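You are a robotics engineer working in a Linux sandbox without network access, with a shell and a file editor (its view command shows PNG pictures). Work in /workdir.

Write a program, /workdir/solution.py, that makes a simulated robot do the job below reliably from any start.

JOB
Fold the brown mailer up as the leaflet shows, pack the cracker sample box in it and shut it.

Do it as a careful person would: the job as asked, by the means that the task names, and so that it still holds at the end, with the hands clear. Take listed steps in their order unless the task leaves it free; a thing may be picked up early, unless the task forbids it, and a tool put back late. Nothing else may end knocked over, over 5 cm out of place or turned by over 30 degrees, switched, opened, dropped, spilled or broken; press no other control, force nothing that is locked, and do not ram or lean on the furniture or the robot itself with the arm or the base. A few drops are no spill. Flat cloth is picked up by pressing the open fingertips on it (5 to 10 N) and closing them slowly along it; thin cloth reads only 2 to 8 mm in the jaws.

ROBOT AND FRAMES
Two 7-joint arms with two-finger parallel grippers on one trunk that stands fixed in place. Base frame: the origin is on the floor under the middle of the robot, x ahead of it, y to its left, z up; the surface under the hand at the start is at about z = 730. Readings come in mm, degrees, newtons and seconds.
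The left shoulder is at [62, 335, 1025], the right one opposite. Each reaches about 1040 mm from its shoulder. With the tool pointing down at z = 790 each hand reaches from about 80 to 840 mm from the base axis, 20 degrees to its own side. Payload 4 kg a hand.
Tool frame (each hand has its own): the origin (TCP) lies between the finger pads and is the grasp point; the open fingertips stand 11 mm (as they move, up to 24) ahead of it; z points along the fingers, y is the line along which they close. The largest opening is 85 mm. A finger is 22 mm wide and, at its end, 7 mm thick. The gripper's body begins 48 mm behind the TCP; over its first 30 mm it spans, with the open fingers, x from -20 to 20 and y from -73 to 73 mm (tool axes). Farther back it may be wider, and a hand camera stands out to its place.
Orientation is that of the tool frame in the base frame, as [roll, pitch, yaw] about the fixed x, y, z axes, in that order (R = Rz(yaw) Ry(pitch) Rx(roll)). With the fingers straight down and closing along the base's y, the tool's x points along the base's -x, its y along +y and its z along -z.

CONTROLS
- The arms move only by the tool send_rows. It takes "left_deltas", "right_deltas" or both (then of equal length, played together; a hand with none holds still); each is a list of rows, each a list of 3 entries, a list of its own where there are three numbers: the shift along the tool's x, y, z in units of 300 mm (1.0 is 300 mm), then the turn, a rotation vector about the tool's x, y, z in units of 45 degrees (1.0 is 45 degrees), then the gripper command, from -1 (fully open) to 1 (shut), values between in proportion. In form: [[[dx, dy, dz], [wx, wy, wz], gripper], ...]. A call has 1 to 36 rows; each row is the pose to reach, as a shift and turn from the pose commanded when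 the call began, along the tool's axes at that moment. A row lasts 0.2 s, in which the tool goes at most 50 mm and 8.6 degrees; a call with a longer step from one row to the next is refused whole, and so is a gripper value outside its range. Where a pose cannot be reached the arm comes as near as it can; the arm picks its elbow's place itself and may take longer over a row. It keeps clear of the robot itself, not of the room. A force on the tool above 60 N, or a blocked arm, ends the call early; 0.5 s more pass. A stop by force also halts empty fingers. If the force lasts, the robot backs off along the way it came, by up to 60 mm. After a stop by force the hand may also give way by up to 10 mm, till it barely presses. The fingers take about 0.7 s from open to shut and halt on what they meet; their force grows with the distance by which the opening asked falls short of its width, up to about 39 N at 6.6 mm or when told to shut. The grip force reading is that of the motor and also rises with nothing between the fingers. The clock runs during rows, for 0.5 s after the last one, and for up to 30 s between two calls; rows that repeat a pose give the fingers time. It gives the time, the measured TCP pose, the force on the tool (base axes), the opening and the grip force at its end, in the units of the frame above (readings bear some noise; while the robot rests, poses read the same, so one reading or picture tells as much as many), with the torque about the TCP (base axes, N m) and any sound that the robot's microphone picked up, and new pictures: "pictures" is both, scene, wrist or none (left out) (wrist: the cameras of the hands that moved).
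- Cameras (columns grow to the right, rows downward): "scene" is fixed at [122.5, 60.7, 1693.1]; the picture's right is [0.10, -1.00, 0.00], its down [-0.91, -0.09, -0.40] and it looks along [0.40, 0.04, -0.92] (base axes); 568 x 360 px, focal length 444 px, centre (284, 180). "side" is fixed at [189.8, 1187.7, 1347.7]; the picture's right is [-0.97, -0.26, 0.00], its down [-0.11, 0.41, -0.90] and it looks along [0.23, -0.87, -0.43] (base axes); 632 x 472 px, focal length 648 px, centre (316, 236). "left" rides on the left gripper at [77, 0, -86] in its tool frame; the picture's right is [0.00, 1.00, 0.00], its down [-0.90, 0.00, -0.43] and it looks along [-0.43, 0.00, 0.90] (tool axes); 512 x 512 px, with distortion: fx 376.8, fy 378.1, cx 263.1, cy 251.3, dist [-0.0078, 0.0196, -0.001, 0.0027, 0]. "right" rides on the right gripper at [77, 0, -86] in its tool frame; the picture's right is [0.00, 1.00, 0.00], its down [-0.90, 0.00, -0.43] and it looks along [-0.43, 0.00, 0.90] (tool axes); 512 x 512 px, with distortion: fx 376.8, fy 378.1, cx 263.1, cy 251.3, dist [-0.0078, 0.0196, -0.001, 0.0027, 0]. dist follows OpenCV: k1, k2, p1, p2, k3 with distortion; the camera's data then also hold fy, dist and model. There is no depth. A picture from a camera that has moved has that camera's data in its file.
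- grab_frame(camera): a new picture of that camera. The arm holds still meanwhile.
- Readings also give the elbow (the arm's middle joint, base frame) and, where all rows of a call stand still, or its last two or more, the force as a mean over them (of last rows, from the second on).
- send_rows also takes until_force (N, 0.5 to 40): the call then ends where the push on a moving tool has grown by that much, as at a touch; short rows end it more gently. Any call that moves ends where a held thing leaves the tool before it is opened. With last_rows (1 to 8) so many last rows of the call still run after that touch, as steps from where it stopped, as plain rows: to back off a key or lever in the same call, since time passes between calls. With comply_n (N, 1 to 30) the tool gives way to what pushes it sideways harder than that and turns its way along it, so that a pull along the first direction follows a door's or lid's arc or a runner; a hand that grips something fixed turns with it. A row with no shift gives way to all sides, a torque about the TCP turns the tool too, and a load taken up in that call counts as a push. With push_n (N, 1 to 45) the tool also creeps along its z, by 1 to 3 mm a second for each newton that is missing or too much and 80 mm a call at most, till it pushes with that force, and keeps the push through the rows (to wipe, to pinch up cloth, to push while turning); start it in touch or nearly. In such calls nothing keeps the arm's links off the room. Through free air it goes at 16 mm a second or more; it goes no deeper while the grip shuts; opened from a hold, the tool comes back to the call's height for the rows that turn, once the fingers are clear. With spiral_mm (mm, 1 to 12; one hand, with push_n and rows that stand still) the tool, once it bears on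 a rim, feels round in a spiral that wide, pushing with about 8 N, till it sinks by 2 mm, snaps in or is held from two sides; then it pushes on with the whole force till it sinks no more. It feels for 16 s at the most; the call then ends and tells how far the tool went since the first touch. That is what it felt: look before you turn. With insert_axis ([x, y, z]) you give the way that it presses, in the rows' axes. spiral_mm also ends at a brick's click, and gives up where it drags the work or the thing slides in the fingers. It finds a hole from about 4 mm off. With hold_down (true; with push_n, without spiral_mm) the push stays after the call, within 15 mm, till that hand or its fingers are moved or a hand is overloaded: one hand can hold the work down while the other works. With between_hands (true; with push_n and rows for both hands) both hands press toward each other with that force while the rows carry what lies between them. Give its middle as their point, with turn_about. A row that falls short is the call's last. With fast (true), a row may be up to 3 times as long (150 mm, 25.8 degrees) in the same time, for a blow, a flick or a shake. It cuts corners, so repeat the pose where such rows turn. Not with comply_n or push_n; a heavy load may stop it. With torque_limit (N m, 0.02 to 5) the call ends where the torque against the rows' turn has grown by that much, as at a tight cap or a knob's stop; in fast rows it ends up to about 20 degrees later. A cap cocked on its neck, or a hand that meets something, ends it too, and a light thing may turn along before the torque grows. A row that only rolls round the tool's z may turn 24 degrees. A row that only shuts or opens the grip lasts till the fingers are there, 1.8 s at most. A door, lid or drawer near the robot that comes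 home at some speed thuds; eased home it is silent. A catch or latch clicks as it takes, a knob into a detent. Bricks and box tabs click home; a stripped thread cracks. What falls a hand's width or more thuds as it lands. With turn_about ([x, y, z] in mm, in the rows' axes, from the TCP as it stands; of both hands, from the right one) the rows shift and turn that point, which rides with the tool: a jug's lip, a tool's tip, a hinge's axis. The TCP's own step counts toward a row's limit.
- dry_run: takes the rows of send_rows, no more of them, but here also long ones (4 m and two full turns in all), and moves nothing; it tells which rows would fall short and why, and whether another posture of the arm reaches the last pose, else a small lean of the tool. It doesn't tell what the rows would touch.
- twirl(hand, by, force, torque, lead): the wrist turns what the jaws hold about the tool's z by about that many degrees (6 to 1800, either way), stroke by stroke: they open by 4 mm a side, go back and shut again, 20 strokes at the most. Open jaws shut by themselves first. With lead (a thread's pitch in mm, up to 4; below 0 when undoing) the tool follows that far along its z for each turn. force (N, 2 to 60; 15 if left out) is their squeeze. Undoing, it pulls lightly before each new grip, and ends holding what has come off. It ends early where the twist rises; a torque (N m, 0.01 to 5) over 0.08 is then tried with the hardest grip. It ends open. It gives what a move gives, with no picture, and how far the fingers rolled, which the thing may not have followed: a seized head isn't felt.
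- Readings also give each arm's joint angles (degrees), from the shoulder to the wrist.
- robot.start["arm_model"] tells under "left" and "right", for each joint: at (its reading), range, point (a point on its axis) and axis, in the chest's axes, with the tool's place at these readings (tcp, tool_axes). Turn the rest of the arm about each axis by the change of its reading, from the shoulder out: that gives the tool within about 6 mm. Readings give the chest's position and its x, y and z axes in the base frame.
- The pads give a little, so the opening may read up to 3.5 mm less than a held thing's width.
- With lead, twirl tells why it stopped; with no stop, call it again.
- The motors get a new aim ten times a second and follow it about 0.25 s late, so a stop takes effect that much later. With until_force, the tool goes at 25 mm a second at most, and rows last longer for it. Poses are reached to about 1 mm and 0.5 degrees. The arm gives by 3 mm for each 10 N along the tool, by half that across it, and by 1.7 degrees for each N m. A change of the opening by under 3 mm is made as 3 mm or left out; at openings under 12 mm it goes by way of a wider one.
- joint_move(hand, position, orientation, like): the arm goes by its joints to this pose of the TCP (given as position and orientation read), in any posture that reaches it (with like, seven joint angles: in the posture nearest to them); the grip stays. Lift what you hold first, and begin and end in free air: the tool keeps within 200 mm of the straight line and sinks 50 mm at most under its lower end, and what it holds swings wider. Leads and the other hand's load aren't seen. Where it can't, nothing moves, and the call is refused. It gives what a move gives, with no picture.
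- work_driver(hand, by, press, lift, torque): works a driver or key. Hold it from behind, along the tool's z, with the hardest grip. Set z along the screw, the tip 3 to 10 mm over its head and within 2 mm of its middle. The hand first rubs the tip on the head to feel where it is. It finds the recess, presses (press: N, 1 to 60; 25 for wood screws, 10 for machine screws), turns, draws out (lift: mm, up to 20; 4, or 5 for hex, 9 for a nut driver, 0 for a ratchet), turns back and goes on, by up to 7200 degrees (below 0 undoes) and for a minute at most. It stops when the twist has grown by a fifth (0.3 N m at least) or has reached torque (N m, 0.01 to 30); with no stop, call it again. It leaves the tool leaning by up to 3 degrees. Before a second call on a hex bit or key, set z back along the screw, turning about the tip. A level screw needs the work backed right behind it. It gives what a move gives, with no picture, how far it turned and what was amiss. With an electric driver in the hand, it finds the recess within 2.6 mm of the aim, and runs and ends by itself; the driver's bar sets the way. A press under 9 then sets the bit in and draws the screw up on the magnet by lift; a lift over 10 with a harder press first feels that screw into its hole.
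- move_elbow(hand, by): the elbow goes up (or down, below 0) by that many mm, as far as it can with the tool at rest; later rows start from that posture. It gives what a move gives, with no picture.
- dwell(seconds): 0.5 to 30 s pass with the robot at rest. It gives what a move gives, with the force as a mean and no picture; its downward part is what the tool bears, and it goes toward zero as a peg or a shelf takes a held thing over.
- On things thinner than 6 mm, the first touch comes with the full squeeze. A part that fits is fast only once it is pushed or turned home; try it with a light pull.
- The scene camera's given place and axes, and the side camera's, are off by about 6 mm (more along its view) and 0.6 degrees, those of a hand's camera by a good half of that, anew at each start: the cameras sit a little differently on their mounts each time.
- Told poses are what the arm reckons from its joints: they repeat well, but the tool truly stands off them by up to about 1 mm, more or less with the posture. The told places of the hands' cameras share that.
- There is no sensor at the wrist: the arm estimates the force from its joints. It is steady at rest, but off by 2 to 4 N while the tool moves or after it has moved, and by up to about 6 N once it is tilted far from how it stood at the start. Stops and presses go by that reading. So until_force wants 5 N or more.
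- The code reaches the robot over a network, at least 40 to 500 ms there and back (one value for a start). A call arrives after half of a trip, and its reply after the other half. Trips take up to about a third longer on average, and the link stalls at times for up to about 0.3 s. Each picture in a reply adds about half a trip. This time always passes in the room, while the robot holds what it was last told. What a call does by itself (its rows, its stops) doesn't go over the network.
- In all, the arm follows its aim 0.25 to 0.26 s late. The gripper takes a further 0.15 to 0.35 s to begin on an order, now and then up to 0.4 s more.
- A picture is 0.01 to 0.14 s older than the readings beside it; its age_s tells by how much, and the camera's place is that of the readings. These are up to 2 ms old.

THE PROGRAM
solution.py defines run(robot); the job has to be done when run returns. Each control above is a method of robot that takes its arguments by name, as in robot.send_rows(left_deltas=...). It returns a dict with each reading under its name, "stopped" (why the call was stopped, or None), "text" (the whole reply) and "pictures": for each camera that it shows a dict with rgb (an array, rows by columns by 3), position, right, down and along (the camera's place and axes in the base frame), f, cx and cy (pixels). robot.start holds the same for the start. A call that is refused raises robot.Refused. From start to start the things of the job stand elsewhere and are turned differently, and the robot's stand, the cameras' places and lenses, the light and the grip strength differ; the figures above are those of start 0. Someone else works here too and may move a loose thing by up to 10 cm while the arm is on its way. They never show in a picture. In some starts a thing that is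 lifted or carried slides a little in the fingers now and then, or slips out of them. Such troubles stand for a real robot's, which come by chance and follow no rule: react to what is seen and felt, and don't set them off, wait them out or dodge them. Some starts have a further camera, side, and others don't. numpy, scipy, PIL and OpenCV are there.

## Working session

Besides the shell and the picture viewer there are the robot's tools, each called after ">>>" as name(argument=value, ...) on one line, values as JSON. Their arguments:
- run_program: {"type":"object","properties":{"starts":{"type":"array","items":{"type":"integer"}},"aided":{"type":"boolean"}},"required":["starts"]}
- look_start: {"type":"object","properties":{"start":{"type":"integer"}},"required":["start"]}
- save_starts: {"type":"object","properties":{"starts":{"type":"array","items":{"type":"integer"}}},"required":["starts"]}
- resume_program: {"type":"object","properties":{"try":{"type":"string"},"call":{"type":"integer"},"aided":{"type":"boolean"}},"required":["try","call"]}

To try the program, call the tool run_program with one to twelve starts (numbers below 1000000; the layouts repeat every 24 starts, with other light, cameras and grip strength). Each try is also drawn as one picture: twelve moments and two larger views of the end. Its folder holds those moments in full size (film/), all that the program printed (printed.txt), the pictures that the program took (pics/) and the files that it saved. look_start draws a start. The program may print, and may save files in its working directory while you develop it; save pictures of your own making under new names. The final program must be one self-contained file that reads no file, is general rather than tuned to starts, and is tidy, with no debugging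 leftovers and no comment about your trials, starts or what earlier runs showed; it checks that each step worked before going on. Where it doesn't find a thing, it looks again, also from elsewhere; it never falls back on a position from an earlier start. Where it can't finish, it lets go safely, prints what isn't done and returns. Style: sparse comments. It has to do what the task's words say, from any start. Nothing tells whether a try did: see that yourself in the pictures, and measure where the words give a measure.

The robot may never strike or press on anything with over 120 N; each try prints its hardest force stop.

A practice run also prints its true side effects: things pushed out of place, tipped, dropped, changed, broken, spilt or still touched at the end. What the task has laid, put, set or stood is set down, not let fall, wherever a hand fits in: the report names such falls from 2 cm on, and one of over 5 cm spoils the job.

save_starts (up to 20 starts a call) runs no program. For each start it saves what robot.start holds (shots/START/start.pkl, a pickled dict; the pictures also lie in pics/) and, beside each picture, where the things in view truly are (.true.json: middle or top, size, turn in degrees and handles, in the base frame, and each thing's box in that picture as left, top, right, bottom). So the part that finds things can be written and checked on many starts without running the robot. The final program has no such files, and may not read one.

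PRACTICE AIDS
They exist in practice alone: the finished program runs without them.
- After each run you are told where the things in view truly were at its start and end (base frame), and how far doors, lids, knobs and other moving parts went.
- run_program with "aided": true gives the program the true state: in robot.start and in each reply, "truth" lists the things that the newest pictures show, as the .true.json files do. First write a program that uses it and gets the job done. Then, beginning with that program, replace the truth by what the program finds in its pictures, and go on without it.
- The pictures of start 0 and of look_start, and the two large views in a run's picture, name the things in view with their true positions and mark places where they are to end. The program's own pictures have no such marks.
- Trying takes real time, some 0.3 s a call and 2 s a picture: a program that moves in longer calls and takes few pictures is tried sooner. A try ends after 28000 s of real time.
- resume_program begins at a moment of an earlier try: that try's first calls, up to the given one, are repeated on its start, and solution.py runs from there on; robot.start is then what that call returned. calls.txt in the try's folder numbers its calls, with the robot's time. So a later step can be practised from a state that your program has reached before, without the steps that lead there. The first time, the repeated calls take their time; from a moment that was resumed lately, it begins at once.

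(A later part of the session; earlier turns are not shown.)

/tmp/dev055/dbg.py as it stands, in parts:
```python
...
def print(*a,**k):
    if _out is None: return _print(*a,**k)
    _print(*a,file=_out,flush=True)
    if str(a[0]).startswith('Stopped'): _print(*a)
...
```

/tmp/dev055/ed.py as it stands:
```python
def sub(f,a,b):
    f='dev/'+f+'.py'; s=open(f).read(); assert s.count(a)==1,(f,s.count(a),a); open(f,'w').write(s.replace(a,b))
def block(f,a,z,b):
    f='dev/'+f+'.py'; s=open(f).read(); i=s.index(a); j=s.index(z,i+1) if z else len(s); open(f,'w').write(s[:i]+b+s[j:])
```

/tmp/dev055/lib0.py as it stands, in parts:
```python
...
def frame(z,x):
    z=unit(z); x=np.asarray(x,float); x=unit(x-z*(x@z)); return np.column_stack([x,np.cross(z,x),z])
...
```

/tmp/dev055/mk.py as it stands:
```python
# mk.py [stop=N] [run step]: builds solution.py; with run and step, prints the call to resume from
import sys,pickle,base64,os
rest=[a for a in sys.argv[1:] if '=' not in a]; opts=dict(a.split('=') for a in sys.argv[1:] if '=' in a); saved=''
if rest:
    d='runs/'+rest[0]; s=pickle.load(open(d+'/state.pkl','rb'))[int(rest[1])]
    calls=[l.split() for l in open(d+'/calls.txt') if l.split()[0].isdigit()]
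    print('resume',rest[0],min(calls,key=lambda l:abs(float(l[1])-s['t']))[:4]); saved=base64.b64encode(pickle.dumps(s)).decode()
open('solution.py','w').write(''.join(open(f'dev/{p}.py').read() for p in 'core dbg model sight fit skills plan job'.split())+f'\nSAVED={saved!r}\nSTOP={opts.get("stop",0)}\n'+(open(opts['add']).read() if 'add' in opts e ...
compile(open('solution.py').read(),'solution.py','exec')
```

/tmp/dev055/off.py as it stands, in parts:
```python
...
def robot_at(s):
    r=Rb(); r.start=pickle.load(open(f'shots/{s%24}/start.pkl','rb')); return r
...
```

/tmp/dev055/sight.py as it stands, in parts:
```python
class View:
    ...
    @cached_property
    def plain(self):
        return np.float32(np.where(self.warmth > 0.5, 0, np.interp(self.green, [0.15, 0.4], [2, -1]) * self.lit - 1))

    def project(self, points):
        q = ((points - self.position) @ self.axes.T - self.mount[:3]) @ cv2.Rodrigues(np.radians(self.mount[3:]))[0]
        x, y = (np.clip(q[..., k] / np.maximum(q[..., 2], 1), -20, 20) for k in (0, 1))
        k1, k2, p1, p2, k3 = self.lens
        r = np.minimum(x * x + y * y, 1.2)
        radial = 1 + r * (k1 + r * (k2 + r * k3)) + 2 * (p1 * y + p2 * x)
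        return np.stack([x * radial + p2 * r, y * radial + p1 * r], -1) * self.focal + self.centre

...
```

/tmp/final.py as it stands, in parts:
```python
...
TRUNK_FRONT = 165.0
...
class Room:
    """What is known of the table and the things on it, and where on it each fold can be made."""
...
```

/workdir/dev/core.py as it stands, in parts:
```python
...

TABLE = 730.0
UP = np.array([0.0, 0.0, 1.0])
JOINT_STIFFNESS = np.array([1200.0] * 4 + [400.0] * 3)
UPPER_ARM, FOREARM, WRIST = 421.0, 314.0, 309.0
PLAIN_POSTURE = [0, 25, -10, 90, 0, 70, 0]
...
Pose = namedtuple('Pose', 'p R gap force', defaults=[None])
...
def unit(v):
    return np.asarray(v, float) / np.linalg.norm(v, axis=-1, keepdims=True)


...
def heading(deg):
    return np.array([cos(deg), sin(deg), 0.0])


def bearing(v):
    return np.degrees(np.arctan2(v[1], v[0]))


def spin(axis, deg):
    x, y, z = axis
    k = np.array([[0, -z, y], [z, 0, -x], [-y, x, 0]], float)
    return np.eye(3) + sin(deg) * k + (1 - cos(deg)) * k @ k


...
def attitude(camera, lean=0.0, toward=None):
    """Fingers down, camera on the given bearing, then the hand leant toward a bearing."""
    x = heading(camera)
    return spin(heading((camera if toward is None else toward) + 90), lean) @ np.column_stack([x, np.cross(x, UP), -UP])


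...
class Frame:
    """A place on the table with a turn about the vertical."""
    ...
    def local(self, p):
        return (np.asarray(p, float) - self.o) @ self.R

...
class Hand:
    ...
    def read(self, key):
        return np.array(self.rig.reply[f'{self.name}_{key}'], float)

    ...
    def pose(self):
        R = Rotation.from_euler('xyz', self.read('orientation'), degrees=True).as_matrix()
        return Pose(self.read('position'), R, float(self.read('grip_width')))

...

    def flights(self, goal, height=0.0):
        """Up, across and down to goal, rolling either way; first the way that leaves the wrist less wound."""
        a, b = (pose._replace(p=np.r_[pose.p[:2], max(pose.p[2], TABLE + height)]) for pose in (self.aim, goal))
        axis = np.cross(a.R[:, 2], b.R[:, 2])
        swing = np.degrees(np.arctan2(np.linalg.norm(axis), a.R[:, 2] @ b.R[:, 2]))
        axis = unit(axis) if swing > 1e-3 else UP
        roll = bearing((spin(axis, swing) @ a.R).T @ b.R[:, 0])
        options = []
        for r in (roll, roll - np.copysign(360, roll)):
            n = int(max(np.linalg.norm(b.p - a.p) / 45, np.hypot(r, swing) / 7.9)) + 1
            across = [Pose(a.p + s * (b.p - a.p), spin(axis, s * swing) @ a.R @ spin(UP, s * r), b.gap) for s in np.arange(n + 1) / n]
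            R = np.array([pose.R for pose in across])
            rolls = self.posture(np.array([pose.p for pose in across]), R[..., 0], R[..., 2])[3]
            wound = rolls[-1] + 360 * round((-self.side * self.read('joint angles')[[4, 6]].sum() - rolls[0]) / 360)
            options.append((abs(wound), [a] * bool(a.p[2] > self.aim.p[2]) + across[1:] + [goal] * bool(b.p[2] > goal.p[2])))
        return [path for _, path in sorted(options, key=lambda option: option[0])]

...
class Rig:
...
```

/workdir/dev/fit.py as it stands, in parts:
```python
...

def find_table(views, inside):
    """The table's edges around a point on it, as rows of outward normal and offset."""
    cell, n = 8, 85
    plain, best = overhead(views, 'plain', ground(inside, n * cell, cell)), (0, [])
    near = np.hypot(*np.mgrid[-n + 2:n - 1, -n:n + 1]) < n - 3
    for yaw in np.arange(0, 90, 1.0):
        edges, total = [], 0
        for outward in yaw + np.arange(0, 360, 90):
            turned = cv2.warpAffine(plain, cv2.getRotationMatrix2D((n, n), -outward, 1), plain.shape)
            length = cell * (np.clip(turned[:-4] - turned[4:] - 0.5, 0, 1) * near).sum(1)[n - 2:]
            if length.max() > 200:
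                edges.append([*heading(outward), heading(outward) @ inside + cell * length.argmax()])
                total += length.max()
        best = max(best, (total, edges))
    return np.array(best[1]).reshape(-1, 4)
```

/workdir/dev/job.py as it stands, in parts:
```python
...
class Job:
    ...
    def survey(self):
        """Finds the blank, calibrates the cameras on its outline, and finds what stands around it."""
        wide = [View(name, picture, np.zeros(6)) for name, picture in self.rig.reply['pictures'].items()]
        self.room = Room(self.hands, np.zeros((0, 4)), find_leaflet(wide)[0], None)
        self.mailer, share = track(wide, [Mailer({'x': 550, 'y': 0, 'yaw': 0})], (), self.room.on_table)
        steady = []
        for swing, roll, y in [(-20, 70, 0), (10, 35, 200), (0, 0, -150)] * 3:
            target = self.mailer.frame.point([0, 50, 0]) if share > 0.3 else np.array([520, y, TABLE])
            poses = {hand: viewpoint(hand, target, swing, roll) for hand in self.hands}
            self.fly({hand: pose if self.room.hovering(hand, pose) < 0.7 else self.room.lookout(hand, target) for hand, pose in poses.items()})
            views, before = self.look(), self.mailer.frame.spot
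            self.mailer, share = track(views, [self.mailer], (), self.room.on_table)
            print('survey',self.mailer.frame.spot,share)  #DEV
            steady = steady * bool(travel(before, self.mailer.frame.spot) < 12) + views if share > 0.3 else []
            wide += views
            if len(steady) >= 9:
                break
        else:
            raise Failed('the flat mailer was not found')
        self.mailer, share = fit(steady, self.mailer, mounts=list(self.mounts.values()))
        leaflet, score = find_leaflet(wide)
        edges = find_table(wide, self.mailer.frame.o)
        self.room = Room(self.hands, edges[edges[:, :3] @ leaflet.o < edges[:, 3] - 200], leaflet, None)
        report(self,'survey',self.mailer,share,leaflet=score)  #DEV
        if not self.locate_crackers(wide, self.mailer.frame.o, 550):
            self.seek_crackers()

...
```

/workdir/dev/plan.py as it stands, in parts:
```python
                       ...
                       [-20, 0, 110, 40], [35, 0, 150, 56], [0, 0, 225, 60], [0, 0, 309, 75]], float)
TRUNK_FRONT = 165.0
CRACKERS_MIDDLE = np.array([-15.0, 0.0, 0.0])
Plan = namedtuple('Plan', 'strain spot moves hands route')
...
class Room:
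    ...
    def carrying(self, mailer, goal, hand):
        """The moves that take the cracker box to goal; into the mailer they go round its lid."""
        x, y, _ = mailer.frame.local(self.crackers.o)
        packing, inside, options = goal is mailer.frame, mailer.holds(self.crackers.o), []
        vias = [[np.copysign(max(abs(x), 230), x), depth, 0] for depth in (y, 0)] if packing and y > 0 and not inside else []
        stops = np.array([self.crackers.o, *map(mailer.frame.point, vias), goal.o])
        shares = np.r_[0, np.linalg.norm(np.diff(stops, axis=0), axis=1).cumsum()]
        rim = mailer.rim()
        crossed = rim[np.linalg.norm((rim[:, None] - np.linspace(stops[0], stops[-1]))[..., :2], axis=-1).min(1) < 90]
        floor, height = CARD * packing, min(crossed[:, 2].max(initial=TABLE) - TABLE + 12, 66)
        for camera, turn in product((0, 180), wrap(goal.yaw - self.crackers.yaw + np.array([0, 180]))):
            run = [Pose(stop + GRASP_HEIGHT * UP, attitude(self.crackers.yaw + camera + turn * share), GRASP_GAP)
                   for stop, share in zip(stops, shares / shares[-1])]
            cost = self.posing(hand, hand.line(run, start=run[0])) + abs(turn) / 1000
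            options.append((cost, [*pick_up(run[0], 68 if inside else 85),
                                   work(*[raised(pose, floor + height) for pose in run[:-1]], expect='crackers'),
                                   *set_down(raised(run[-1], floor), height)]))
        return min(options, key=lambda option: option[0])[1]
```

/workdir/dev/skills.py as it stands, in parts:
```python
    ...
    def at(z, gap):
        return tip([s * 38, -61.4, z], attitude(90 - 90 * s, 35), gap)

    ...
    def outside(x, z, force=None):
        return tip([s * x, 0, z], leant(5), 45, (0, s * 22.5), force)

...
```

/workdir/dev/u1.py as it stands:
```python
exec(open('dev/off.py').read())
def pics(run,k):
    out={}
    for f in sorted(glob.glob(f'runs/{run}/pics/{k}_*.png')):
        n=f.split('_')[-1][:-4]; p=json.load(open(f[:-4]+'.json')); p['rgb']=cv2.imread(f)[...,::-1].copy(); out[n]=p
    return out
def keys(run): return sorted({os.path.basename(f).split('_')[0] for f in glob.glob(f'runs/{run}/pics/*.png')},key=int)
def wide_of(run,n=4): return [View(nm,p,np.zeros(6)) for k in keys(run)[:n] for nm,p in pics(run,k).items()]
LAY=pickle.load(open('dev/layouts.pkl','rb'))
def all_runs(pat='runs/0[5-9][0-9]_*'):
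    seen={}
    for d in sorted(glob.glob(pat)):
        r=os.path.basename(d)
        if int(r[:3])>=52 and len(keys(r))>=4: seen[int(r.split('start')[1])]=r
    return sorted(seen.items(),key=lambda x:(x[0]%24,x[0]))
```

View /workdir/runs/060_start1002/film.png

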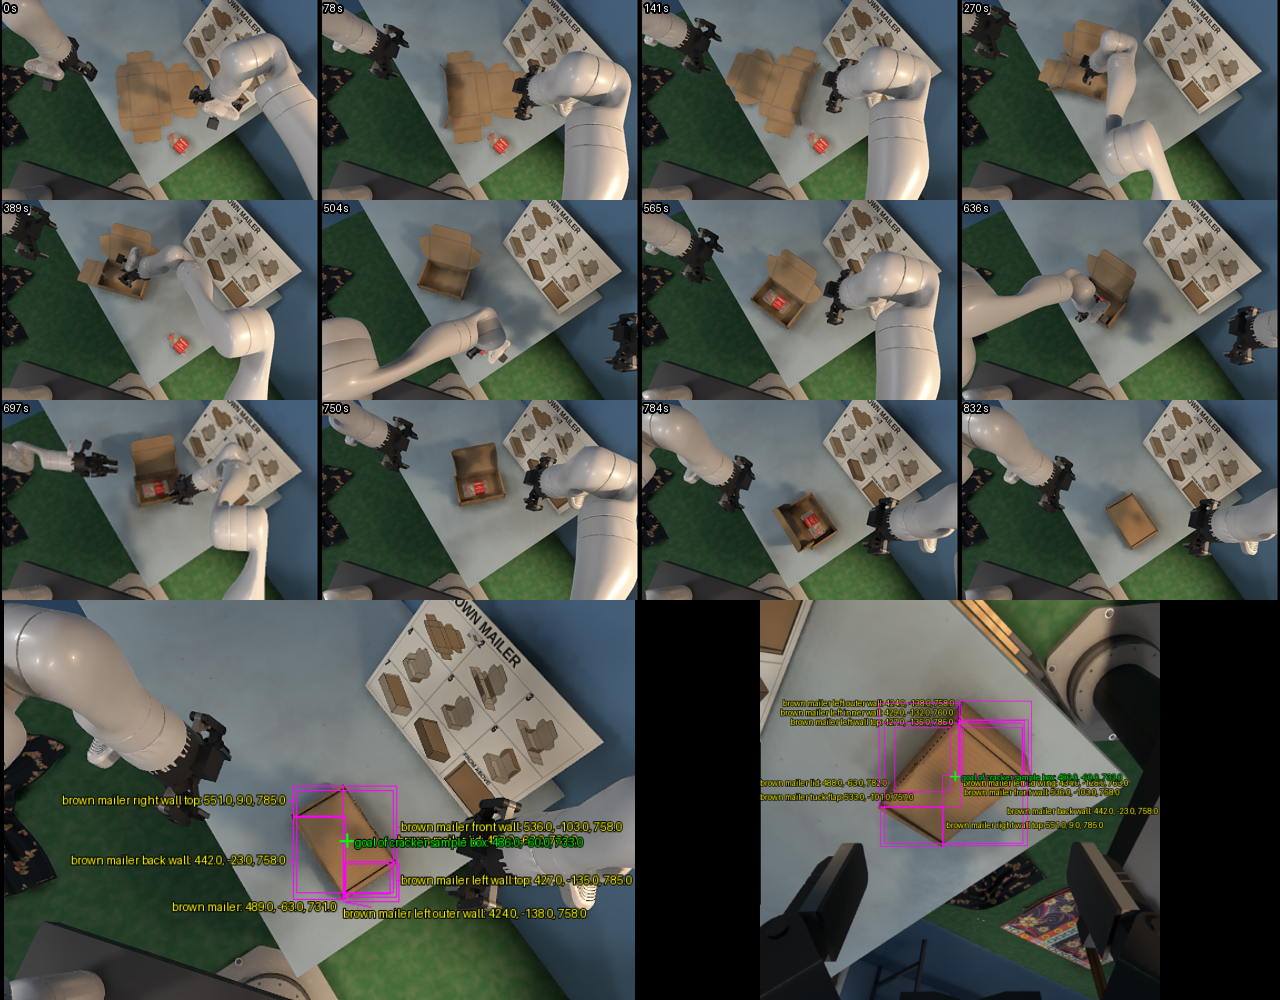

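```bash
cd /workdir && sed -n 20,28p dev/sight.py && sed -n 140,170p dev/fit.py && python3 - <<'E'
exec(open('dev/ed.py').read())
block('fit','def find_table',None,'''def brink(views, points, outward):
    """The share of the views that show bare table just inside these points and something else just outside."""
    votes = []
    for view in views:
        inner, outer = (view.project(points + step * outward) for step in (-14, 14))
        change = np.linalg.norm([view.at(channel, inner) - view.at(channel, outer) for channel in ('bright', 'warmth', 'green')], axis=0)
        votes.append(np.clip(5 * change - 0.5, 0, 1) * view.at('bare', inner))
    return np.nansum(votes, 0) / (np.isfinite(votes).sum(0) + 1)


def find_table(views, inside, leaflet):
    """The edges before and beside the leaflet around a point on the table, as rows of outward normal and offset."""
    def longest(yaw):
        offsets, outward = np.arange(40, 640, 5), heading(yaw)
        points = inside + offsets[:, None, None] * outward + np.arange(-600, 601, 12)[:, None] * heading(yaw + 90)
        open_table = (points[..., 0] > TRUNK_FRONT) & (leaflet.local(points)[..., 1] < -110) & (points @ edges[:, :3].T < edges[:, 3]).all(-1)
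        lengths = np.convolve((np.clip(3 * brink(views, points, outward) - 0.75, 0, 1) * open_table).sum(1), np.full(5, 12 / 5), 'same')
        return lengths.max(), [*outward, outward @ inside + offsets[lengths.argmax()]]

    edges = np.zeros((0, 4))
    edges = np.array([max(map(longest, leaflet.yaw + np.arange(-115, -64)))[1]])
    return np.vstack([edges, *(edge for length, edge in map(longest, bearing(edges[0]) + np.array([90, -90])) if length > 130)])
''')
sub('sight',"""    def plain(self):
        return np.float32(np.where(self.warmth > 0.5, 0, np.interp(self.green, [0.15, 0.4], [2, -1]) * self.lit - 1))""",
"""    def bare(self):
        return np.float32(np.clip(np.interp(self.green, [0.15, 0.4], [2, -1]) * self.lit - 1, 0, 1) * (self.warmth < 0.5))""")
sub('plan',"TRUNK_FRONT = 165.0\n","")
sub('core',"TABLE = 730.0\n","TABLE, TRUNK_FRONT = 730.0, 165.0\n")
sub('job',"""        edges = find_table(wide, self.mailer.frame.o)
        self.room = Room(self.hands, edges[edges[:, :3] @ leaflet.o < edges[:, 3] - 200], leaflet, None)
""","""        self.room = Room(self.hands, find_table(wide, self.mailer.frame.o, leaflet), leaflet, None)
""")
sub('core',"UPPER_ARM, FOREARM, WRIST = 421.0, 314.0, 309.0","UPPER_ARM, FOREARM, WRIST, REACH = 421.0, 314.0, 309.0, 708.0")
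sub('core','''    def flights(self, goal, height=0.0):''','''    def stretched(self, pose):
        """The pose with the hand leant toward the shoulder as far as the arm's reach demands."""
        far, home = np.linalg.norm(self.shoulder - pose.p), unit(self.shoulder - pose.p)
        most = np.arccos(np.clip((far ** 2 + WRIST ** 2 - REACH ** 2) / (2 * far * WRIST), -1, 1))
        lean = np.degrees(np.arccos(-pose.R[:, 2] @ home) - most)
        return pose._replace(R=spin(unit(np.cross(home, pose.R[:, 2])), max(lean, 0)) @ pose.R)

    def flights(self, goal, height=0.0):''')
sub('core',"a, b = (pose._replace(p=np.r_[pose.p[:2], max(pose.p[2], TABLE + height)]) for pose in (self.aim, goal))",
"a, b = (self.stretched(pose._replace(p=np.r_[pose.p[:2], TABLE + height])) if pose.p[2] < TABLE + height else pose for pose in (self.aim, goal))")
sub('plan',"        return min(options, key=lambda option: option[0])[1]\n","        return [move._replace(poses=[*map(hand.stretched, move.poses)]) for move in min(options, key=lambda option: option[0])[1]]\n")
E
tail -c 300 dev/fit.py; head -5 dev/skills.py
cat > /tmp/t.py <<'E'
exec(open('dev/u1.py').read())
for s,run in all_runs():
    o=np.array([*LAY[s%24][2][:2],730.]); V=wide_of(run,4); L=Frame(*LAY[s%24][0]); t=time.time()
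    E=find_table(V,o,L); E0=find_table(wide_of(run,1),o,L)
    print(s%24,run,*[[(round(bearing(e)),round(e[3]-e[:3]@o)) for e in X] for X in (E,E0)],round(time.time()-t,1))
E
python3 /tmp/t.py
```

```text
    def ink(self):
        paper = cv2.medianBlur(np.uint8(np.clip(self.warmth * 100 + 100, 0, 255)), 61) / np.float32(100) - 1
        return np.clip(self.warmth - paper, 0, 0.25) * 4 * self.lit

    @cached_property
    def plain(self):
        return np.float32(np.where(self.warmth > 0.5, 0, np.interp(self.green, [0.15, 0.4], [2, -1]) * self.lit - 1))

    def project(self, points):
    """Whether two sightings of the cracker box agree, end for end or not."""
    return np.linalg.norm(a.o - b.o) < 9 and abs(sin(a.yaw - b.yaw)) < 0.2


def find_table(views, inside):
    """The table's edges around a point on it, as rows of outward normal and offset."""
    cell, n = 8, 85
    plain, best = overhead(views, 'plain', ground(inside, n * cell, cell)), (0, [])
    near = np.hypot(*np.mgrid[-n + 2:n - 1, -n:n + 1]) < n - 3
    for yaw in np.arange(0, 90, 1.0):
        edges, total = [], 0
        for outward in yaw + np.arange(0, 360, 90):
            turned = cv2.warpAffine(plain, cv2.getRotationMatrix2D((n, n), -outward, 1), plain.shape)
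            length = cell * (np.clip(turned[:-4] - turned[4:] - 0.5, 0, 1) * near).sum(1)[n - 2:]
            if length.max() > 200:
                edges.append([*heading(outward), heading(outward) @ inside + cell * length.argmax()])
                total += length.max()
        best = max(best, (total, edges))
    return np.array(best[1]).reshape(-1, 4)
), [*outward, outward @ inside + offsets[lengths.argmax()]]

    edges = np.zeros((0, 4))
    edges = np.array([max(map(longest, leaflet.yaw + np.arange(-115, -64)))[1]])
    return np.vstack([edges, *(edge for length, edge in map(longest, bearing(edges[0]) + np.array([90, -90])) if length > 130)])


# Each fold is a list of moves for a working and a holding hand, in the frame of the mailer's floor:
# x to its right, y toward the lid, z above the table. Its first three moves hover, come down and take hold.
# The creases spring back, so all are bent far past square.
0 053_start0 [(166, 170), (-104, 380)] [(167, 180), (-103, 380)] 1.5
0 056_start432 [(166, 165), (-104, 395)] [(165, 175), (-105, 380)] 1.5
0 058_start624 [(166, 170), (-104, 370)] [(165, 170), (-105, 380)] 1.5
1 053_start1 [(143, 200), (-127, 375)] [(143, 200), (-127, 380)] 1.5
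1 059_start457 [(142, 195), (-128, 380)] [(143, 195), (-127, 380)] 1.5
2 054_start26 [(-165, 155), (-75, 305)] [(-165, 155), (-75, 305)] 1.5
2 060_start842 [(-165, 150), (-75, 305)] [(-165, 150), (-75, 310)] 1.5
3 052_start3 [(146, 170), (-124, 390)] [(146, 170), (-124, 385)] 1.5
3 055_start339 [(145, 170), (-125, 395)] [(146, 175), (-124, 395)] 1.5
3 059_start651 [(145, 170), (-125, 380)] [(145, 165), (-125, 385)] 1.6
4 053_start4 [(143, 205), (-127, 445)] [(144, 210), (-126, 445)] 1.6
4 059_start484 [(143, 215), (-127, 425)] [(143, 215), (-127, 430)] 1.5
5 053_start5 [(124, 200), (-146, 355)] [(123, 205), (-147, 355)] 1.5
5 059_start509 [(124, 215), (-146, 375)] [(124, 205), (-146, 380)] 1.6
6 052_start6 [(177, 90), (-93, 415)] [(177, 90), (-93, 415)] 1.5
6 057_start366 [(177, 95), (-93, 415)] [(177, 95), (-93, 410)] 1.3
6 058_start606 [(176, 95), (-94, 415)] [(177, 105), (-93, 420)] 1.6
7 052_start7 [(124, 150), (-146, 395)] [(124, 150), (-146, 395)] 1.6
7 059_start391 [(125, 155), (-145, 405)] [(125, 155), (-145, 405)] 1.6
8 054_start56 [(120, 115), (-150, 360)] [(121, 110), (-149, 365)] 1.5
8 060_start872 [(121, 105), (-149, 370)] [(121, 105), (-149, 375)] 1.5
9 052_start9 [(123, 265), (-147, 315)] [(121, 265), (-149, 310)] 1.6
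9 056_start417 [(123, 265), (-147, 310)] [(122, 260), (-148, 310)] 1.6
9 060_start1017 [(121, 265), (-149, 325)] [(122, 265), (-148, 325)] 1.6
10 053_start10 [(148, 80), (-122, 340)] [(148, 80), (-122, 345)] 1.6
10 059_start538 [(148, 85), (-122, 340)] [(149, 85), (-121, 345)] 1.5
10 058_start778 [(147, 85), (-123, 345)] [(148, 85), (-122, 345)] 1.5
11 055_start83 [(140, 160), (-130, 400)] [(141, 155), (-129, 400)] 1.6
11 058_start827 [(140, 170), (-130, 405)] [(141, 170), (-129, 405)] 1.6
12 053_start12 [(143, 115), (-127, 430)] [(142, 120), (-128, 425)] 1.6
12 054_start36 [(141, 125), (-129, 430)] [(142, 130), (-128, 430)] 1.5
12 060_start900 [(142, 115), (-128, 420)] [(142, 115), (-128, 435)] 1.6
13 055_start109 [(120, 220), (-150, 365)] [(121, 220), (-149, 365)] 1.6
13 060_start925 [(121, 215), (-149, 365)] [(120, 220), (-150, 365)] 1.6
14 053_start14 [(141, 125), (-129, 425)] [(141, 125), (-129, 425)] 1.5
14 056_start566 [(141, 120), (-129, 415)] [(143, 125), (-127, 430)] 1.6
14 060_start1046 [(141, 125), (-129, 415)] [(141, 130), (-129, 420)] 1.6
15 055_start135 [(138, 130), (-132, 355)] [(139, 130), (-131, 355)] 1.6
15 058_start807 [(138, 135), (-132, 360)] [(138, 135), (-132, 360)] 1.6
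16 054_start160 [(-166, 210), (-76, 435)] [(-166, 210), (-76, 450)] 1.6
16 060_start952 [(-166, 210), (-76, 450)] [(-166, 215), (-76, 450)] 1.6
17 054_start185 [(173, 135), (-97, 335)] [(173, 135), (-97, 340)] 1.5
17 060_start977 [(174, 140), (-96, 335)] [(174, 140), (-96, 335)] 1.5
18 054_start210 [(140, 185), (-130, 340)] [(140, 185), (-130, 340)] 1.5
18 060_start1002 [(139, 195), (-131, 340)] [(140, 195), (-130, 345)] 1.5
19 055_start235 [(142, 110), (-128, 395)] [(142, 115), (-128, 405)] 1.5
19 058_start691 [(141, 110), (-129, 405)] [(141, 105), (-129, 405)] 1.6
20 055_start260 [(121, 240), (-149, 335)] [(121, 240), (-149, 345)] 1.6
20 058_start764 [(119, 250), (-151, 350)] [(121, 255), (-149, 350)] 1.6
21 055_start285 [(140, 135), (-130, 415)] [(140, 140), (-130, 415)] 1.5
21 058_start741 [(140, 125), (-130, 415)] [(141, 135), (-129, 420)] 1.5
22 055_start310 [(141, 160), (-129, 350)] [(141, 165), (-129, 350)] 1.5
22 059_start718 [(140, 165), (-130, 350)] [(140, 165), (-130, 350)] 1.5
23 053_start23 [(139, 105), (-131, 340)] [(140, 100), (-130, 345)] 1.5
23 056_start599 [(139, 95), (-131, 340)] [(139, 95), (-131, 340)] 1.5
23 060_start1079 [(139, 105), (-131, 330)] [(139, 105), (-131, 330)] 1.5
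```

```bash
cd /workdir && python3 - <<'E'
exec(open('dev/ed.py').read())
block('fit','def find_table',None,'''def find_table(views, inside, leaflet):
    """The table's front and side edges around a point on it, as rows of outward normal and offset."""
    def longest(yaw, front=(0, 0, 0, np.inf)):
        offsets, outward = np.arange(40, 640, 5), heading(yaw)
        points = inside + offsets[:, None, None] * outward + np.arange(-600, 601, 12)[:, None] * heading(yaw + 90)
        counted = (points[..., 0] > TRUNK_FRONT) & (leaflet.local(points)[..., 1] < -110) & (points @ front[:3] < front[3])
        lengths = np.convolve((np.clip(3 * brink(views, points, outward) - 0.75, 0, 1) * counted).sum(1), np.full(5, 12 / 5), 'same')
        return lengths.max(), [*outward, outward @ inside + offsets[lengths.argmax()]]

    front = max(map(longest, leaflet.yaw - 90 + np.arange(-25, 26)))[1]
    sides = [longest(bearing(front) + turn, front) for turn in (90, -90)]
    return np.array([front, *(edge for length, edge in sides if length > 130)])
'''.replace('np.arange(40, 640, 5)','np.arange(-20, 640, 5)'))
E
cat > /tmp/t.py <<'E'
exec(open('dev/u1.py').read())
for s,run in all_runs():
    o=np.array([*LAY[s%24][2][:2],730.]); V=wide_of(run,4); L=Frame(*LAY[s%24][0])
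    print(s%24,*[f'{bearing(e):.0f}/{e[3]-e[:3]@o:.0f}' for e in find_table(V,o,L)],end='; ')
h=Rig(robot_at(16)).right
for p in [747,-201,755],[747,-201,1000],[747,-201,1065],[830,-201,755],[500,0,800]:
    q=h.stretched(Pose(np.array(p,float),attitude(-42),85)); print(p,np.degrees(np.arccos(-q.R[2,2])),np.linalg.norm(q.p-WRIST*q.R[:,2]-h.shoulder))
E
python3 /tmp/t.py; python3 dev/mk.py; cat dev/sum.sh dev/st.sh
```

```text
0 166/170 -104/380; 0 166/165 -104/395; 0 166/170 -104/370; 1 143/200 -127/375; 1 142/195 -128/380; 2 -165/155 -75/305; 2 -165/150 -75/305; 3 146/170 -124/390; 3 145/170 -125/395; 3 145/170 -125/380; 4 143/205 -127/445; 4 143/215 -127/425; 5 124/200 -146/355; 5 124/215 -146/375; 6 177/90 -93/415; 6 177/95 -93/415; 6 176/95 -94/415; 7 124/150 -146/395; 7 125/155 -145/405; 8 120/115 -150/360; 8 121/105 -149/370; 9 123/265 -147/315; 9 123/265 -147/310; 9 121/265 -149/325; 10 148/80 -122/340; 10 148/85 -122/340; 10 147/85 -123/345; 11 140/160 -130/400; 11 140/170 -130/405; 12 143/115 -127/430; 12 141/125 -129/430; 12 142/115 -128/420; 13 120/220 -150/365; 13 121/215 -149/365; 14 141/125 -129/425; 14 141/120 -129/415; 14 141/125 -129/415; 15 138/130 -132/355; 15 138/135 -132/360; 16 -166/210 -76/435; 16 -166/210 -76/450; 17 173/135 -97/335; 17 174/140 -96/335; 18 140/185 -130/340; 18 139/195 -131/340; 19 142/110 -128/395; 19 141/110 -129/405; 20 121/240 -149/335; 20 119/250 -151/350; 21 140/135 -130/415; 21 140/125 -130/415; 22 141/160 -129/350; 22 140/165 -130/350; 23 139/105 -131/340; 23 139/95 -131/340; 23 139/105 -131/330; [747, -201, 755] 0.0 700.9822311735523
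[747, -201, 1000] 9.245922486974228 707.9999999999999
[747, -201, 1065] 14.684396363252231 708.0
[830, -201, 755] 13.884209568798743 708.0
[500, 0, 800] 0.0 559.5037454396992
#!/bin/bash
# one line per fold attempt
for d in runs/$1_start*; do echo "== $d $(stat -c %y $d/look01.pkl | cut -c12-16)-$(stat -c %y $d/log.txt | cut -c12-16)"; python3 - $d <<'P'
import sys,re
out=[];lo=1;err=0
for l in open(sys.argv[1]+'/log.txt'):
    if l.startswith('CHECKPOINT'): out.append('|'+l.split()[1])
    elif l.startswith('PLAN'): w=l.split(); s=float(w[w.index('strain')+1]); out.append(('>' if w[-1]!='0' else w[-2][0])+(f'{s:.1f}' if s>.5 else ''))
    elif l.startswith(('ABORT','OUT','ASIDE','DIST','Stopped','CPU','The ')): out.append(l.strip()[:60])
    elif l.startswith('MEASURE'):
        m=re.search(r'\] ([\d.]+)(?: err (\S+) (\S+) (\S+))?',l); lo=min(lo,float(m[1])); err=max(err,*(abs(float(x)) for x in m.groups()[1:])) if m[2] else err
print(' '.join(out),'minshare',lo,'maxerr',err)
P
done
#!/bin/bash
awk "/CHECKPOINT $2 /{p=1} /CHECKPOINT $(($2+1)) /{p=0} p" runs/$1/log.txt | grep -v 'left the tool' | cut -c1-${3:-150}
```

>>> run_program(starts=[952,1079,1002,1103,1120,1149,1156,1183,1212,1243], aided=true)

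```text
start 952: the program ran to its end; ended at 876 s after 416 calls; force stops 0; side effects: none; picture: runs/061_start952/film.png
truly, at the start (base frame, mm): brown mailer middle [543.0, 148.0, 731.0], turned -44.0 degrees; cracker sample box middle [643.0, -156.0, 744.0], turned -42.0 degrees; brown mailer inside top [546.0, 150.0, 733.0], turned -44.0 degrees; brown mailer left lid wing middle [590.0, 348.0, 731.0], turned to 0.0 degrees (shut 90.0, open 0.0); brown mailer left back ear middle [516.0, 295.0, 731.0], turned to 0.0 degrees (shut 90.0, open 0.0); brown mailer lid middle [665.0, 272.0, 731.0], turned to -0.0 degrees (shut 90.0, open 0.0); brown mailer left wall top middle [432.0, 256.0, 731.0], turned to 0.0 degrees (shut 90.0, open 0.0); brown mailer left outer wall middle [454.0, 235.0, 731.0], turned to 0.0 degrees (shut 90.0, open 0.0); brown mailer left inner wall middle [411.0, 276.0, 731.0], turned to 0.0 degrees (shut 90.0, open 0.0); brown mailer back wall middle [605.0, 211.0, 731.0], turned to -0.0 degrees (shut 90.0, open 0.0); brown mailer tuck flap middle [723.0, 332.0, 731.0], turned to -0.0 degrees (shut 90.0, open 0.0); brown mailer right front ear middle [570.0, 0.0, 731.0], turned to -0.0 degrees (shut 90.0, open 0.0); brown mailer front wall middle [482.0, 85.0, 731.0], turned to 0.0 degrees (shut 90.0, open 0.0); brown mailer left front ear middle [395.0, 171.0, 731.0], turned to -0.0 degrees (shut 90.0, open 0.0); brown mailer right lid wing middle [742.0, 199.0, 731.0], turned to 0.0 degrees (shut 90.0, open 0.0); brown mailer right outer wall middle [632.0, 60.0, 731.0], turned to 0.0 degrees (shut 90.0, open 0.0)
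truly, at the end (base frame, mm): brown mailer middle [488.0, 62.0, 731.0], turned 130.0 degrees; cracker sample box middle [499.0, 51.0, 747.0], turned 131.0 degrees; brown mailer inside top [485.0, 59.0, 733.0], turned 130.0 degrees; brown mailer right wall top middle [427.0, 135.0, 785.0], turned to 83.9 degrees (shut 90.0, open 0.0); brown mailer right front ear middle [454.0, 157.0, 757.0], turned to 89.5 degrees (shut 90.0, open 0.0); brown mailer right lid wing middle [433.0, 129.0, 763.0], turned to 91.9 degrees (shut 90.0, open 0.0); brown mailer right outer wall middle [425.0, 138.0, 758.0], turned to 89.5 degrees (shut 90.0, open 0.0); brown mailer right inner wall middle [429.0, 132.0, 759.0], turned to 95.3 degrees (shut 90.0, open 0.0); brown mailer left wall top middle [548.0, -12.0, 785.0], turned to 78.6 degrees (shut 90.0, open 0.0); brown mailer lid middle [488.0, 62.0, 782.0], turned to 90.8 degrees (shut 90.0, open 0.0); brown mailer right back ear middle [401.0, 114.0, 756.0], turned to 89.6 degrees (shut 90.0, open 0.0); brown mailer left back ear middle [522.0, -33.0, 756.0], turned to 89.6 degrees (shut 90.0, open 0.0); brown mailer front wall middle [535.0, 101.0, 758.0], turned to 89.0 degrees (shut 90.0, open 0.0); brown mailer tuck flap middle [533.0, 99.0, 757.0], turned to 88.7 degrees (shut 90.0, open 0.0); brown mailer left lid wing middle [543.0, -4.0, 763.0], turned to 93.6 degrees (shut 90.0, open 0.0); brown mailer left inner wall middle [546.0, -9.0, 760.0], turned to 100.5 degrees (shut 90.0, open 0.0)
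truly, parts that move: brown mailer left lid wing turns from 90 (shut) to 0 (open) degrees: 0 at the start, -0.1 to 162.2 on the way, 93.6 at the end; brown mailer left back ear turns from 90 (shut) to 0 (open) degrees: 0 at the start, -55.5 to 140.7 on the way, 89.6 at the end; brown mailer lid turns from 90 (shut) to 0 (open) degrees: -0 at the start, -64.5 to 90.8 on the way, 90.8 at the end; brown mailer left wall top turns from 90 (shut) to 0 (open) degrees: 0 at the start, 0 to 80.4 on the way, 78.6 at the end; brown mailer left outer wall turns from 90 (shut) to 0 (open) degrees: 0 at the start, 0 to 90.6 on the way, 89.6 at the end; brown mailer left inner wall turns from 90 (shut) to 0 (open) degrees: 0 at the start, 0 to 140.1 on the way, 100.5 at the end; brown mailer back wall turns from 90 (shut) to 0 (open) degrees: -0 at the start, -0 to 154.1 on the way, 91.4 at the end; brown mailer tuck flap turns from 90 (shut) to 0 (open) degrees: -0 at the start, -8.8 to 144 on the way, 88.7 at the end

start 1079: the program ran to its end; ended at 1107 s after 493 calls; force stops 0; side effects: none; picture: runs/061_start1079/film.png
truly, at the start (base frame, mm): brown mailer middle [574.0, 232.0, 731.0], turned -123.0 degrees; cracker sample box middle [613.0, -67.0, 744.0], turned -31.0 degrees; brown mailer inside top [578.0, 230.0, 733.0], turned -123.0 degrees; brown mailer left front ear middle [569.0, 382.0, 731.0], turned to -0.0 degrees (shut 90.0, open 0.0); brown mailer front wall middle [501.0, 280.0, 731.0], turned to 0.0 degrees (shut 90.0, open 0.0); brown mailer left outer wall middle [643.0, 337.0, 731.0], turned to 0.0 degrees (shut 90.0, open 0.0); brown mailer left wall top middle [659.0, 362.0, 731.0], turned to 0.0 degrees (shut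 90.0, open 0.0); brown mailer left inner wall middle [675.0, 386.0, 731.0], turned to 0.0 degrees (shut 90.0, open 0.0); brown mailer right front ear middle [435.0, 178.0, 731.0], turned to -0.0 degrees (shut 90.0, open 0.0); brown mailer left back ear middle [714.0, 287.0, 731.0], turned to 0.0 degrees (shut 90.0, open 0.0); brown mailer back wall middle [648.0, 184.0, 731.0], turned to -0.0 degrees (shut 90.0, open 0.0); brown mailer right outer wall middle [506.0, 128.0, 731.0], turned to 0.0 degrees (shut 90.0, open 0.0); brown mailer right wall top middle [489.0, 103.0, 731.0], turned to 0.0 degrees (shut 90.0, open 0.0); brown mailer right inner wall middle [473.0, 78.0, 731.0], turned to 0.0 degrees (shut 90.0, open 0.0); brown mailer right back ear middle [580.0, 83.0, 731.0], turned to 0.0 degrees (shut 90.0, open 0.0); brown mailer left lid wing middle [780.0, 225.0, 731.0], turned to 0.0 degrees (shut 90.0, open 0.0)
truly, at the end (base frame, mm): brown mailer middle [490.0, 59.0, 731.0], turned 130.0 degrees; cracker sample box middle [479.0, 75.0, 747.0], turned -51.0 degrees; brown mailer inside top [487.0, 56.0, 733.0], turned 130.0 degrees; brown mailer right wall top middle [428.0, 131.0, 785.0], turned to 80.8 degrees (shut 90.0, open 0.0); brown mailer right front ear middle [455.0, 154.0, 757.0], turned to 89.5 degrees (shut 90.0, open 0.0); brown mailer right lid wing middle [434.0, 125.0, 763.0], turned to 91.8 degrees (shut 90.0, open 0.0); brown mailer right outer wall middle [426.0, 134.0, 758.0], turned to 89.5 degrees (shut 90.0, open 0.0); brown mailer right inner wall middle [431.0, 128.0, 760.0], turned to 98.3 degrees (shut 90.0, open 0.0); brown mailer left wall top middle [551.0, -14.0, 785.0], turned to 78.6 degrees (shut 90.0, open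 0.0); brown mailer lid middle [489.0, 58.0, 782.0], turned to 90.9 degrees (shut 90.0, open 0.0); brown mailer right back ear middle [402.0, 109.0, 756.0], turned to 89.6 degrees (shut 90.0, open 0.0); brown mailer left back ear middle [525.0, -36.0, 756.0], turned to 89.6 degrees (shut 90.0, open 0.0); brown mailer front wall middle [537.0, 99.0, 758.0], turned to 89.1 degrees (shut 90.0, open 0.0); brown mailer tuck flap middle [535.0, 97.0, 757.0], turned to 88.7 degrees (shut 90.0, open 0.0); brown mailer left lid wing middle [546.0, -7.0, 763.0], turned to 93.0 degrees (shut 90.0, open 0.0); brown mailer left inner wall middle [549.0, -11.0, 760.0], turned to 100.5 degrees (shut 90.0, open 0.0)
truly, parts that move: brown mailer left front ear turns from 90 (shut) to 0 (open) degrees: -0 at the start, -53.1 to 152.1 on the way, 89.5 at the end; brown mailer front wall turns from 90 (shut) to 0 (open) degrees: 0 at the start, 0 to 153.1 on the way, 89.1 at the end; brown mailer left outer wall turns from 90 (shut) to 0 (open) degrees: 0 at the start, 0 to 90.6 on the way, 89.6 at the end; brown mailer left wall top turns from 90 (shut) to 0 (open) degrees: 0 at the start, 0 to 80.6 on the way, 78.6 at the end; brown mailer left inner wall turns from 90 (shut) to 0 (open) degrees: 0 at the start, 0 to 140.7 on the way, 100.5 at the end; brown mailer right front ear turns from 90 (shut) to 0 (open) degrees: -0 at the start, -53.1 to 149.8 on the way, 89.5 at the end; brown mailer left back ear turns from 90 (shut) to 0 (open) degrees: 0 at the start, -67.9 to 143.8 on the way, 89.6 at the end; brown mailer back wall turns from 90 (shut) to 0 (open) degrees: -0 at the start, -0 to 157.8 on the way, 91.3 at the end

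start 1002: the program ran to its end; ended at 842 s after 435 calls; force stops 0; side effects: none; picture: runs/061_start1002/film.png
truly, at the start (base frame, mm): brown mailer middle [573.0, 89.0, 731.0], turned -156.0 degrees; cracker sample box middle [411.0, -115.0, 744.0], turned -116.0 degrees; brown mailer inside top [575.0, 85.0, 733.0], turned -156.0 degrees; brown mailer right lid wing middle [548.0, -115.0, 731.0], turned to 0.0 degrees (shut 90.0, open 0.0); brown mailer right back ear middle [497.0, -40.0, 731.0], turned to 0.0 degrees (shut 90.0, open 0.0); brown mailer lid middle [644.0, -70.0, 731.0], turned to -0.0 degrees (shut 90.0, open 0.0); brown mailer tuck flap middle [678.0, -146.0, 731.0], turned to -0.0 degrees (shut 90.0, open 0.0); brown mailer front wall middle [537.0, 169.0, 731.0], turned to 0.0 degrees (shut 90.0, open 0.0); brown mailer back wall middle [609.0, 9.0, 731.0], turned to -0.0 degrees (shut 90.0, open 0.0); brown mailer right front ear middle [426.0, 119.0, 731.0], turned to -0.0 degrees (shut 90.0, open 0.0); brown mailer right wall top middle [432.0, 26.0, 731.0], turned to 0.0 degrees (shut 90.0, open 0.0); brown mailer right inner wall middle [405.0, 14.0, 731.0], turned to 0.0 degrees (shut 90.0, open 0.0); brown mailer right outer wall middle [459.0, 38.0, 731.0], turned to 0.0 degrees (shut 90.0, open 0.0); mailer leaflet middle [814.0, -232.0, 863.0], turned -129.0 degrees; brown mailer left front ear middle [649.0, 218.0, 731.0], turned to -0.0 degrees (shut 90.0, open 0.0); brown mailer left lid wing middle [742.0, -29.0, 731.0], turned to 0.0 degrees (shut 90.0, open 0.0)
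truly, at the end (base frame, mm): brown mailer middle [492.0, -60.0, 731.0], turned 50.0 degrees; cracker sample box middle [481.0, -77.0, 747.0], turned 50.0 degrees; brown mailer inside top [489.0, -57.0, 733.0], turned 50.0 degrees; brown mailer left wall top middle [430.0, -132.0, 785.0], turned to 78.6 degrees (shut 90.0, open 0.0); brown mailer left front ear middle [457.0, -155.0, 757.0], turned to 89.5 degrees (shut 90.0, open 0.0); brown mailer left lid wing middle [437.0, -126.0, 763.0], turned to 92.4 degrees (shut 90.0, open 0.0); brown mailer left inner wall middle [433.0, -130.0, 760.0], turned to 100.5 degrees (shut 90.0, open 0.0); brown mailer left outer wall middle [428.0, -135.0, 758.0], turned to 89.6 degrees (shut 90.0, open 0.0); brown mailer right wall top middle [553.0, 13.0, 785.0], turned to 85.1 degrees (shut 90.0, open 0.0); brown mailer lid middle [491.0, -59.0, 782.0], turned to 90.8 degrees (shut 90.0, open 0.0); brown mailer left back ear middle [405.0, -111.0, 756.0], turned to 89.6 degrees (shut 90.0, open 0.0); brown mailer right back ear middle [527.0, 35.0, 756.0], turned to 89.6 degrees (shut 90.0, open 0.0); brown mailer front wall middle [539.0, -99.0, 758.0], turned to 89.0 degrees (shut 90.0, open 0.0); brown mailer tuck flap middle [537.0, -97.0, 757.0], turned to 88.7 degrees (shut 90.0, open 0.0); brown mailer right lid wing middle [548.0, 6.0, 763.0], turned to 93.2 degrees (shut 90.0, open 0.0); brown mailer back wall middle [445.0, -20.0, 758.0], turned to 91.4 degrees (shut 90.0, open 0.0)
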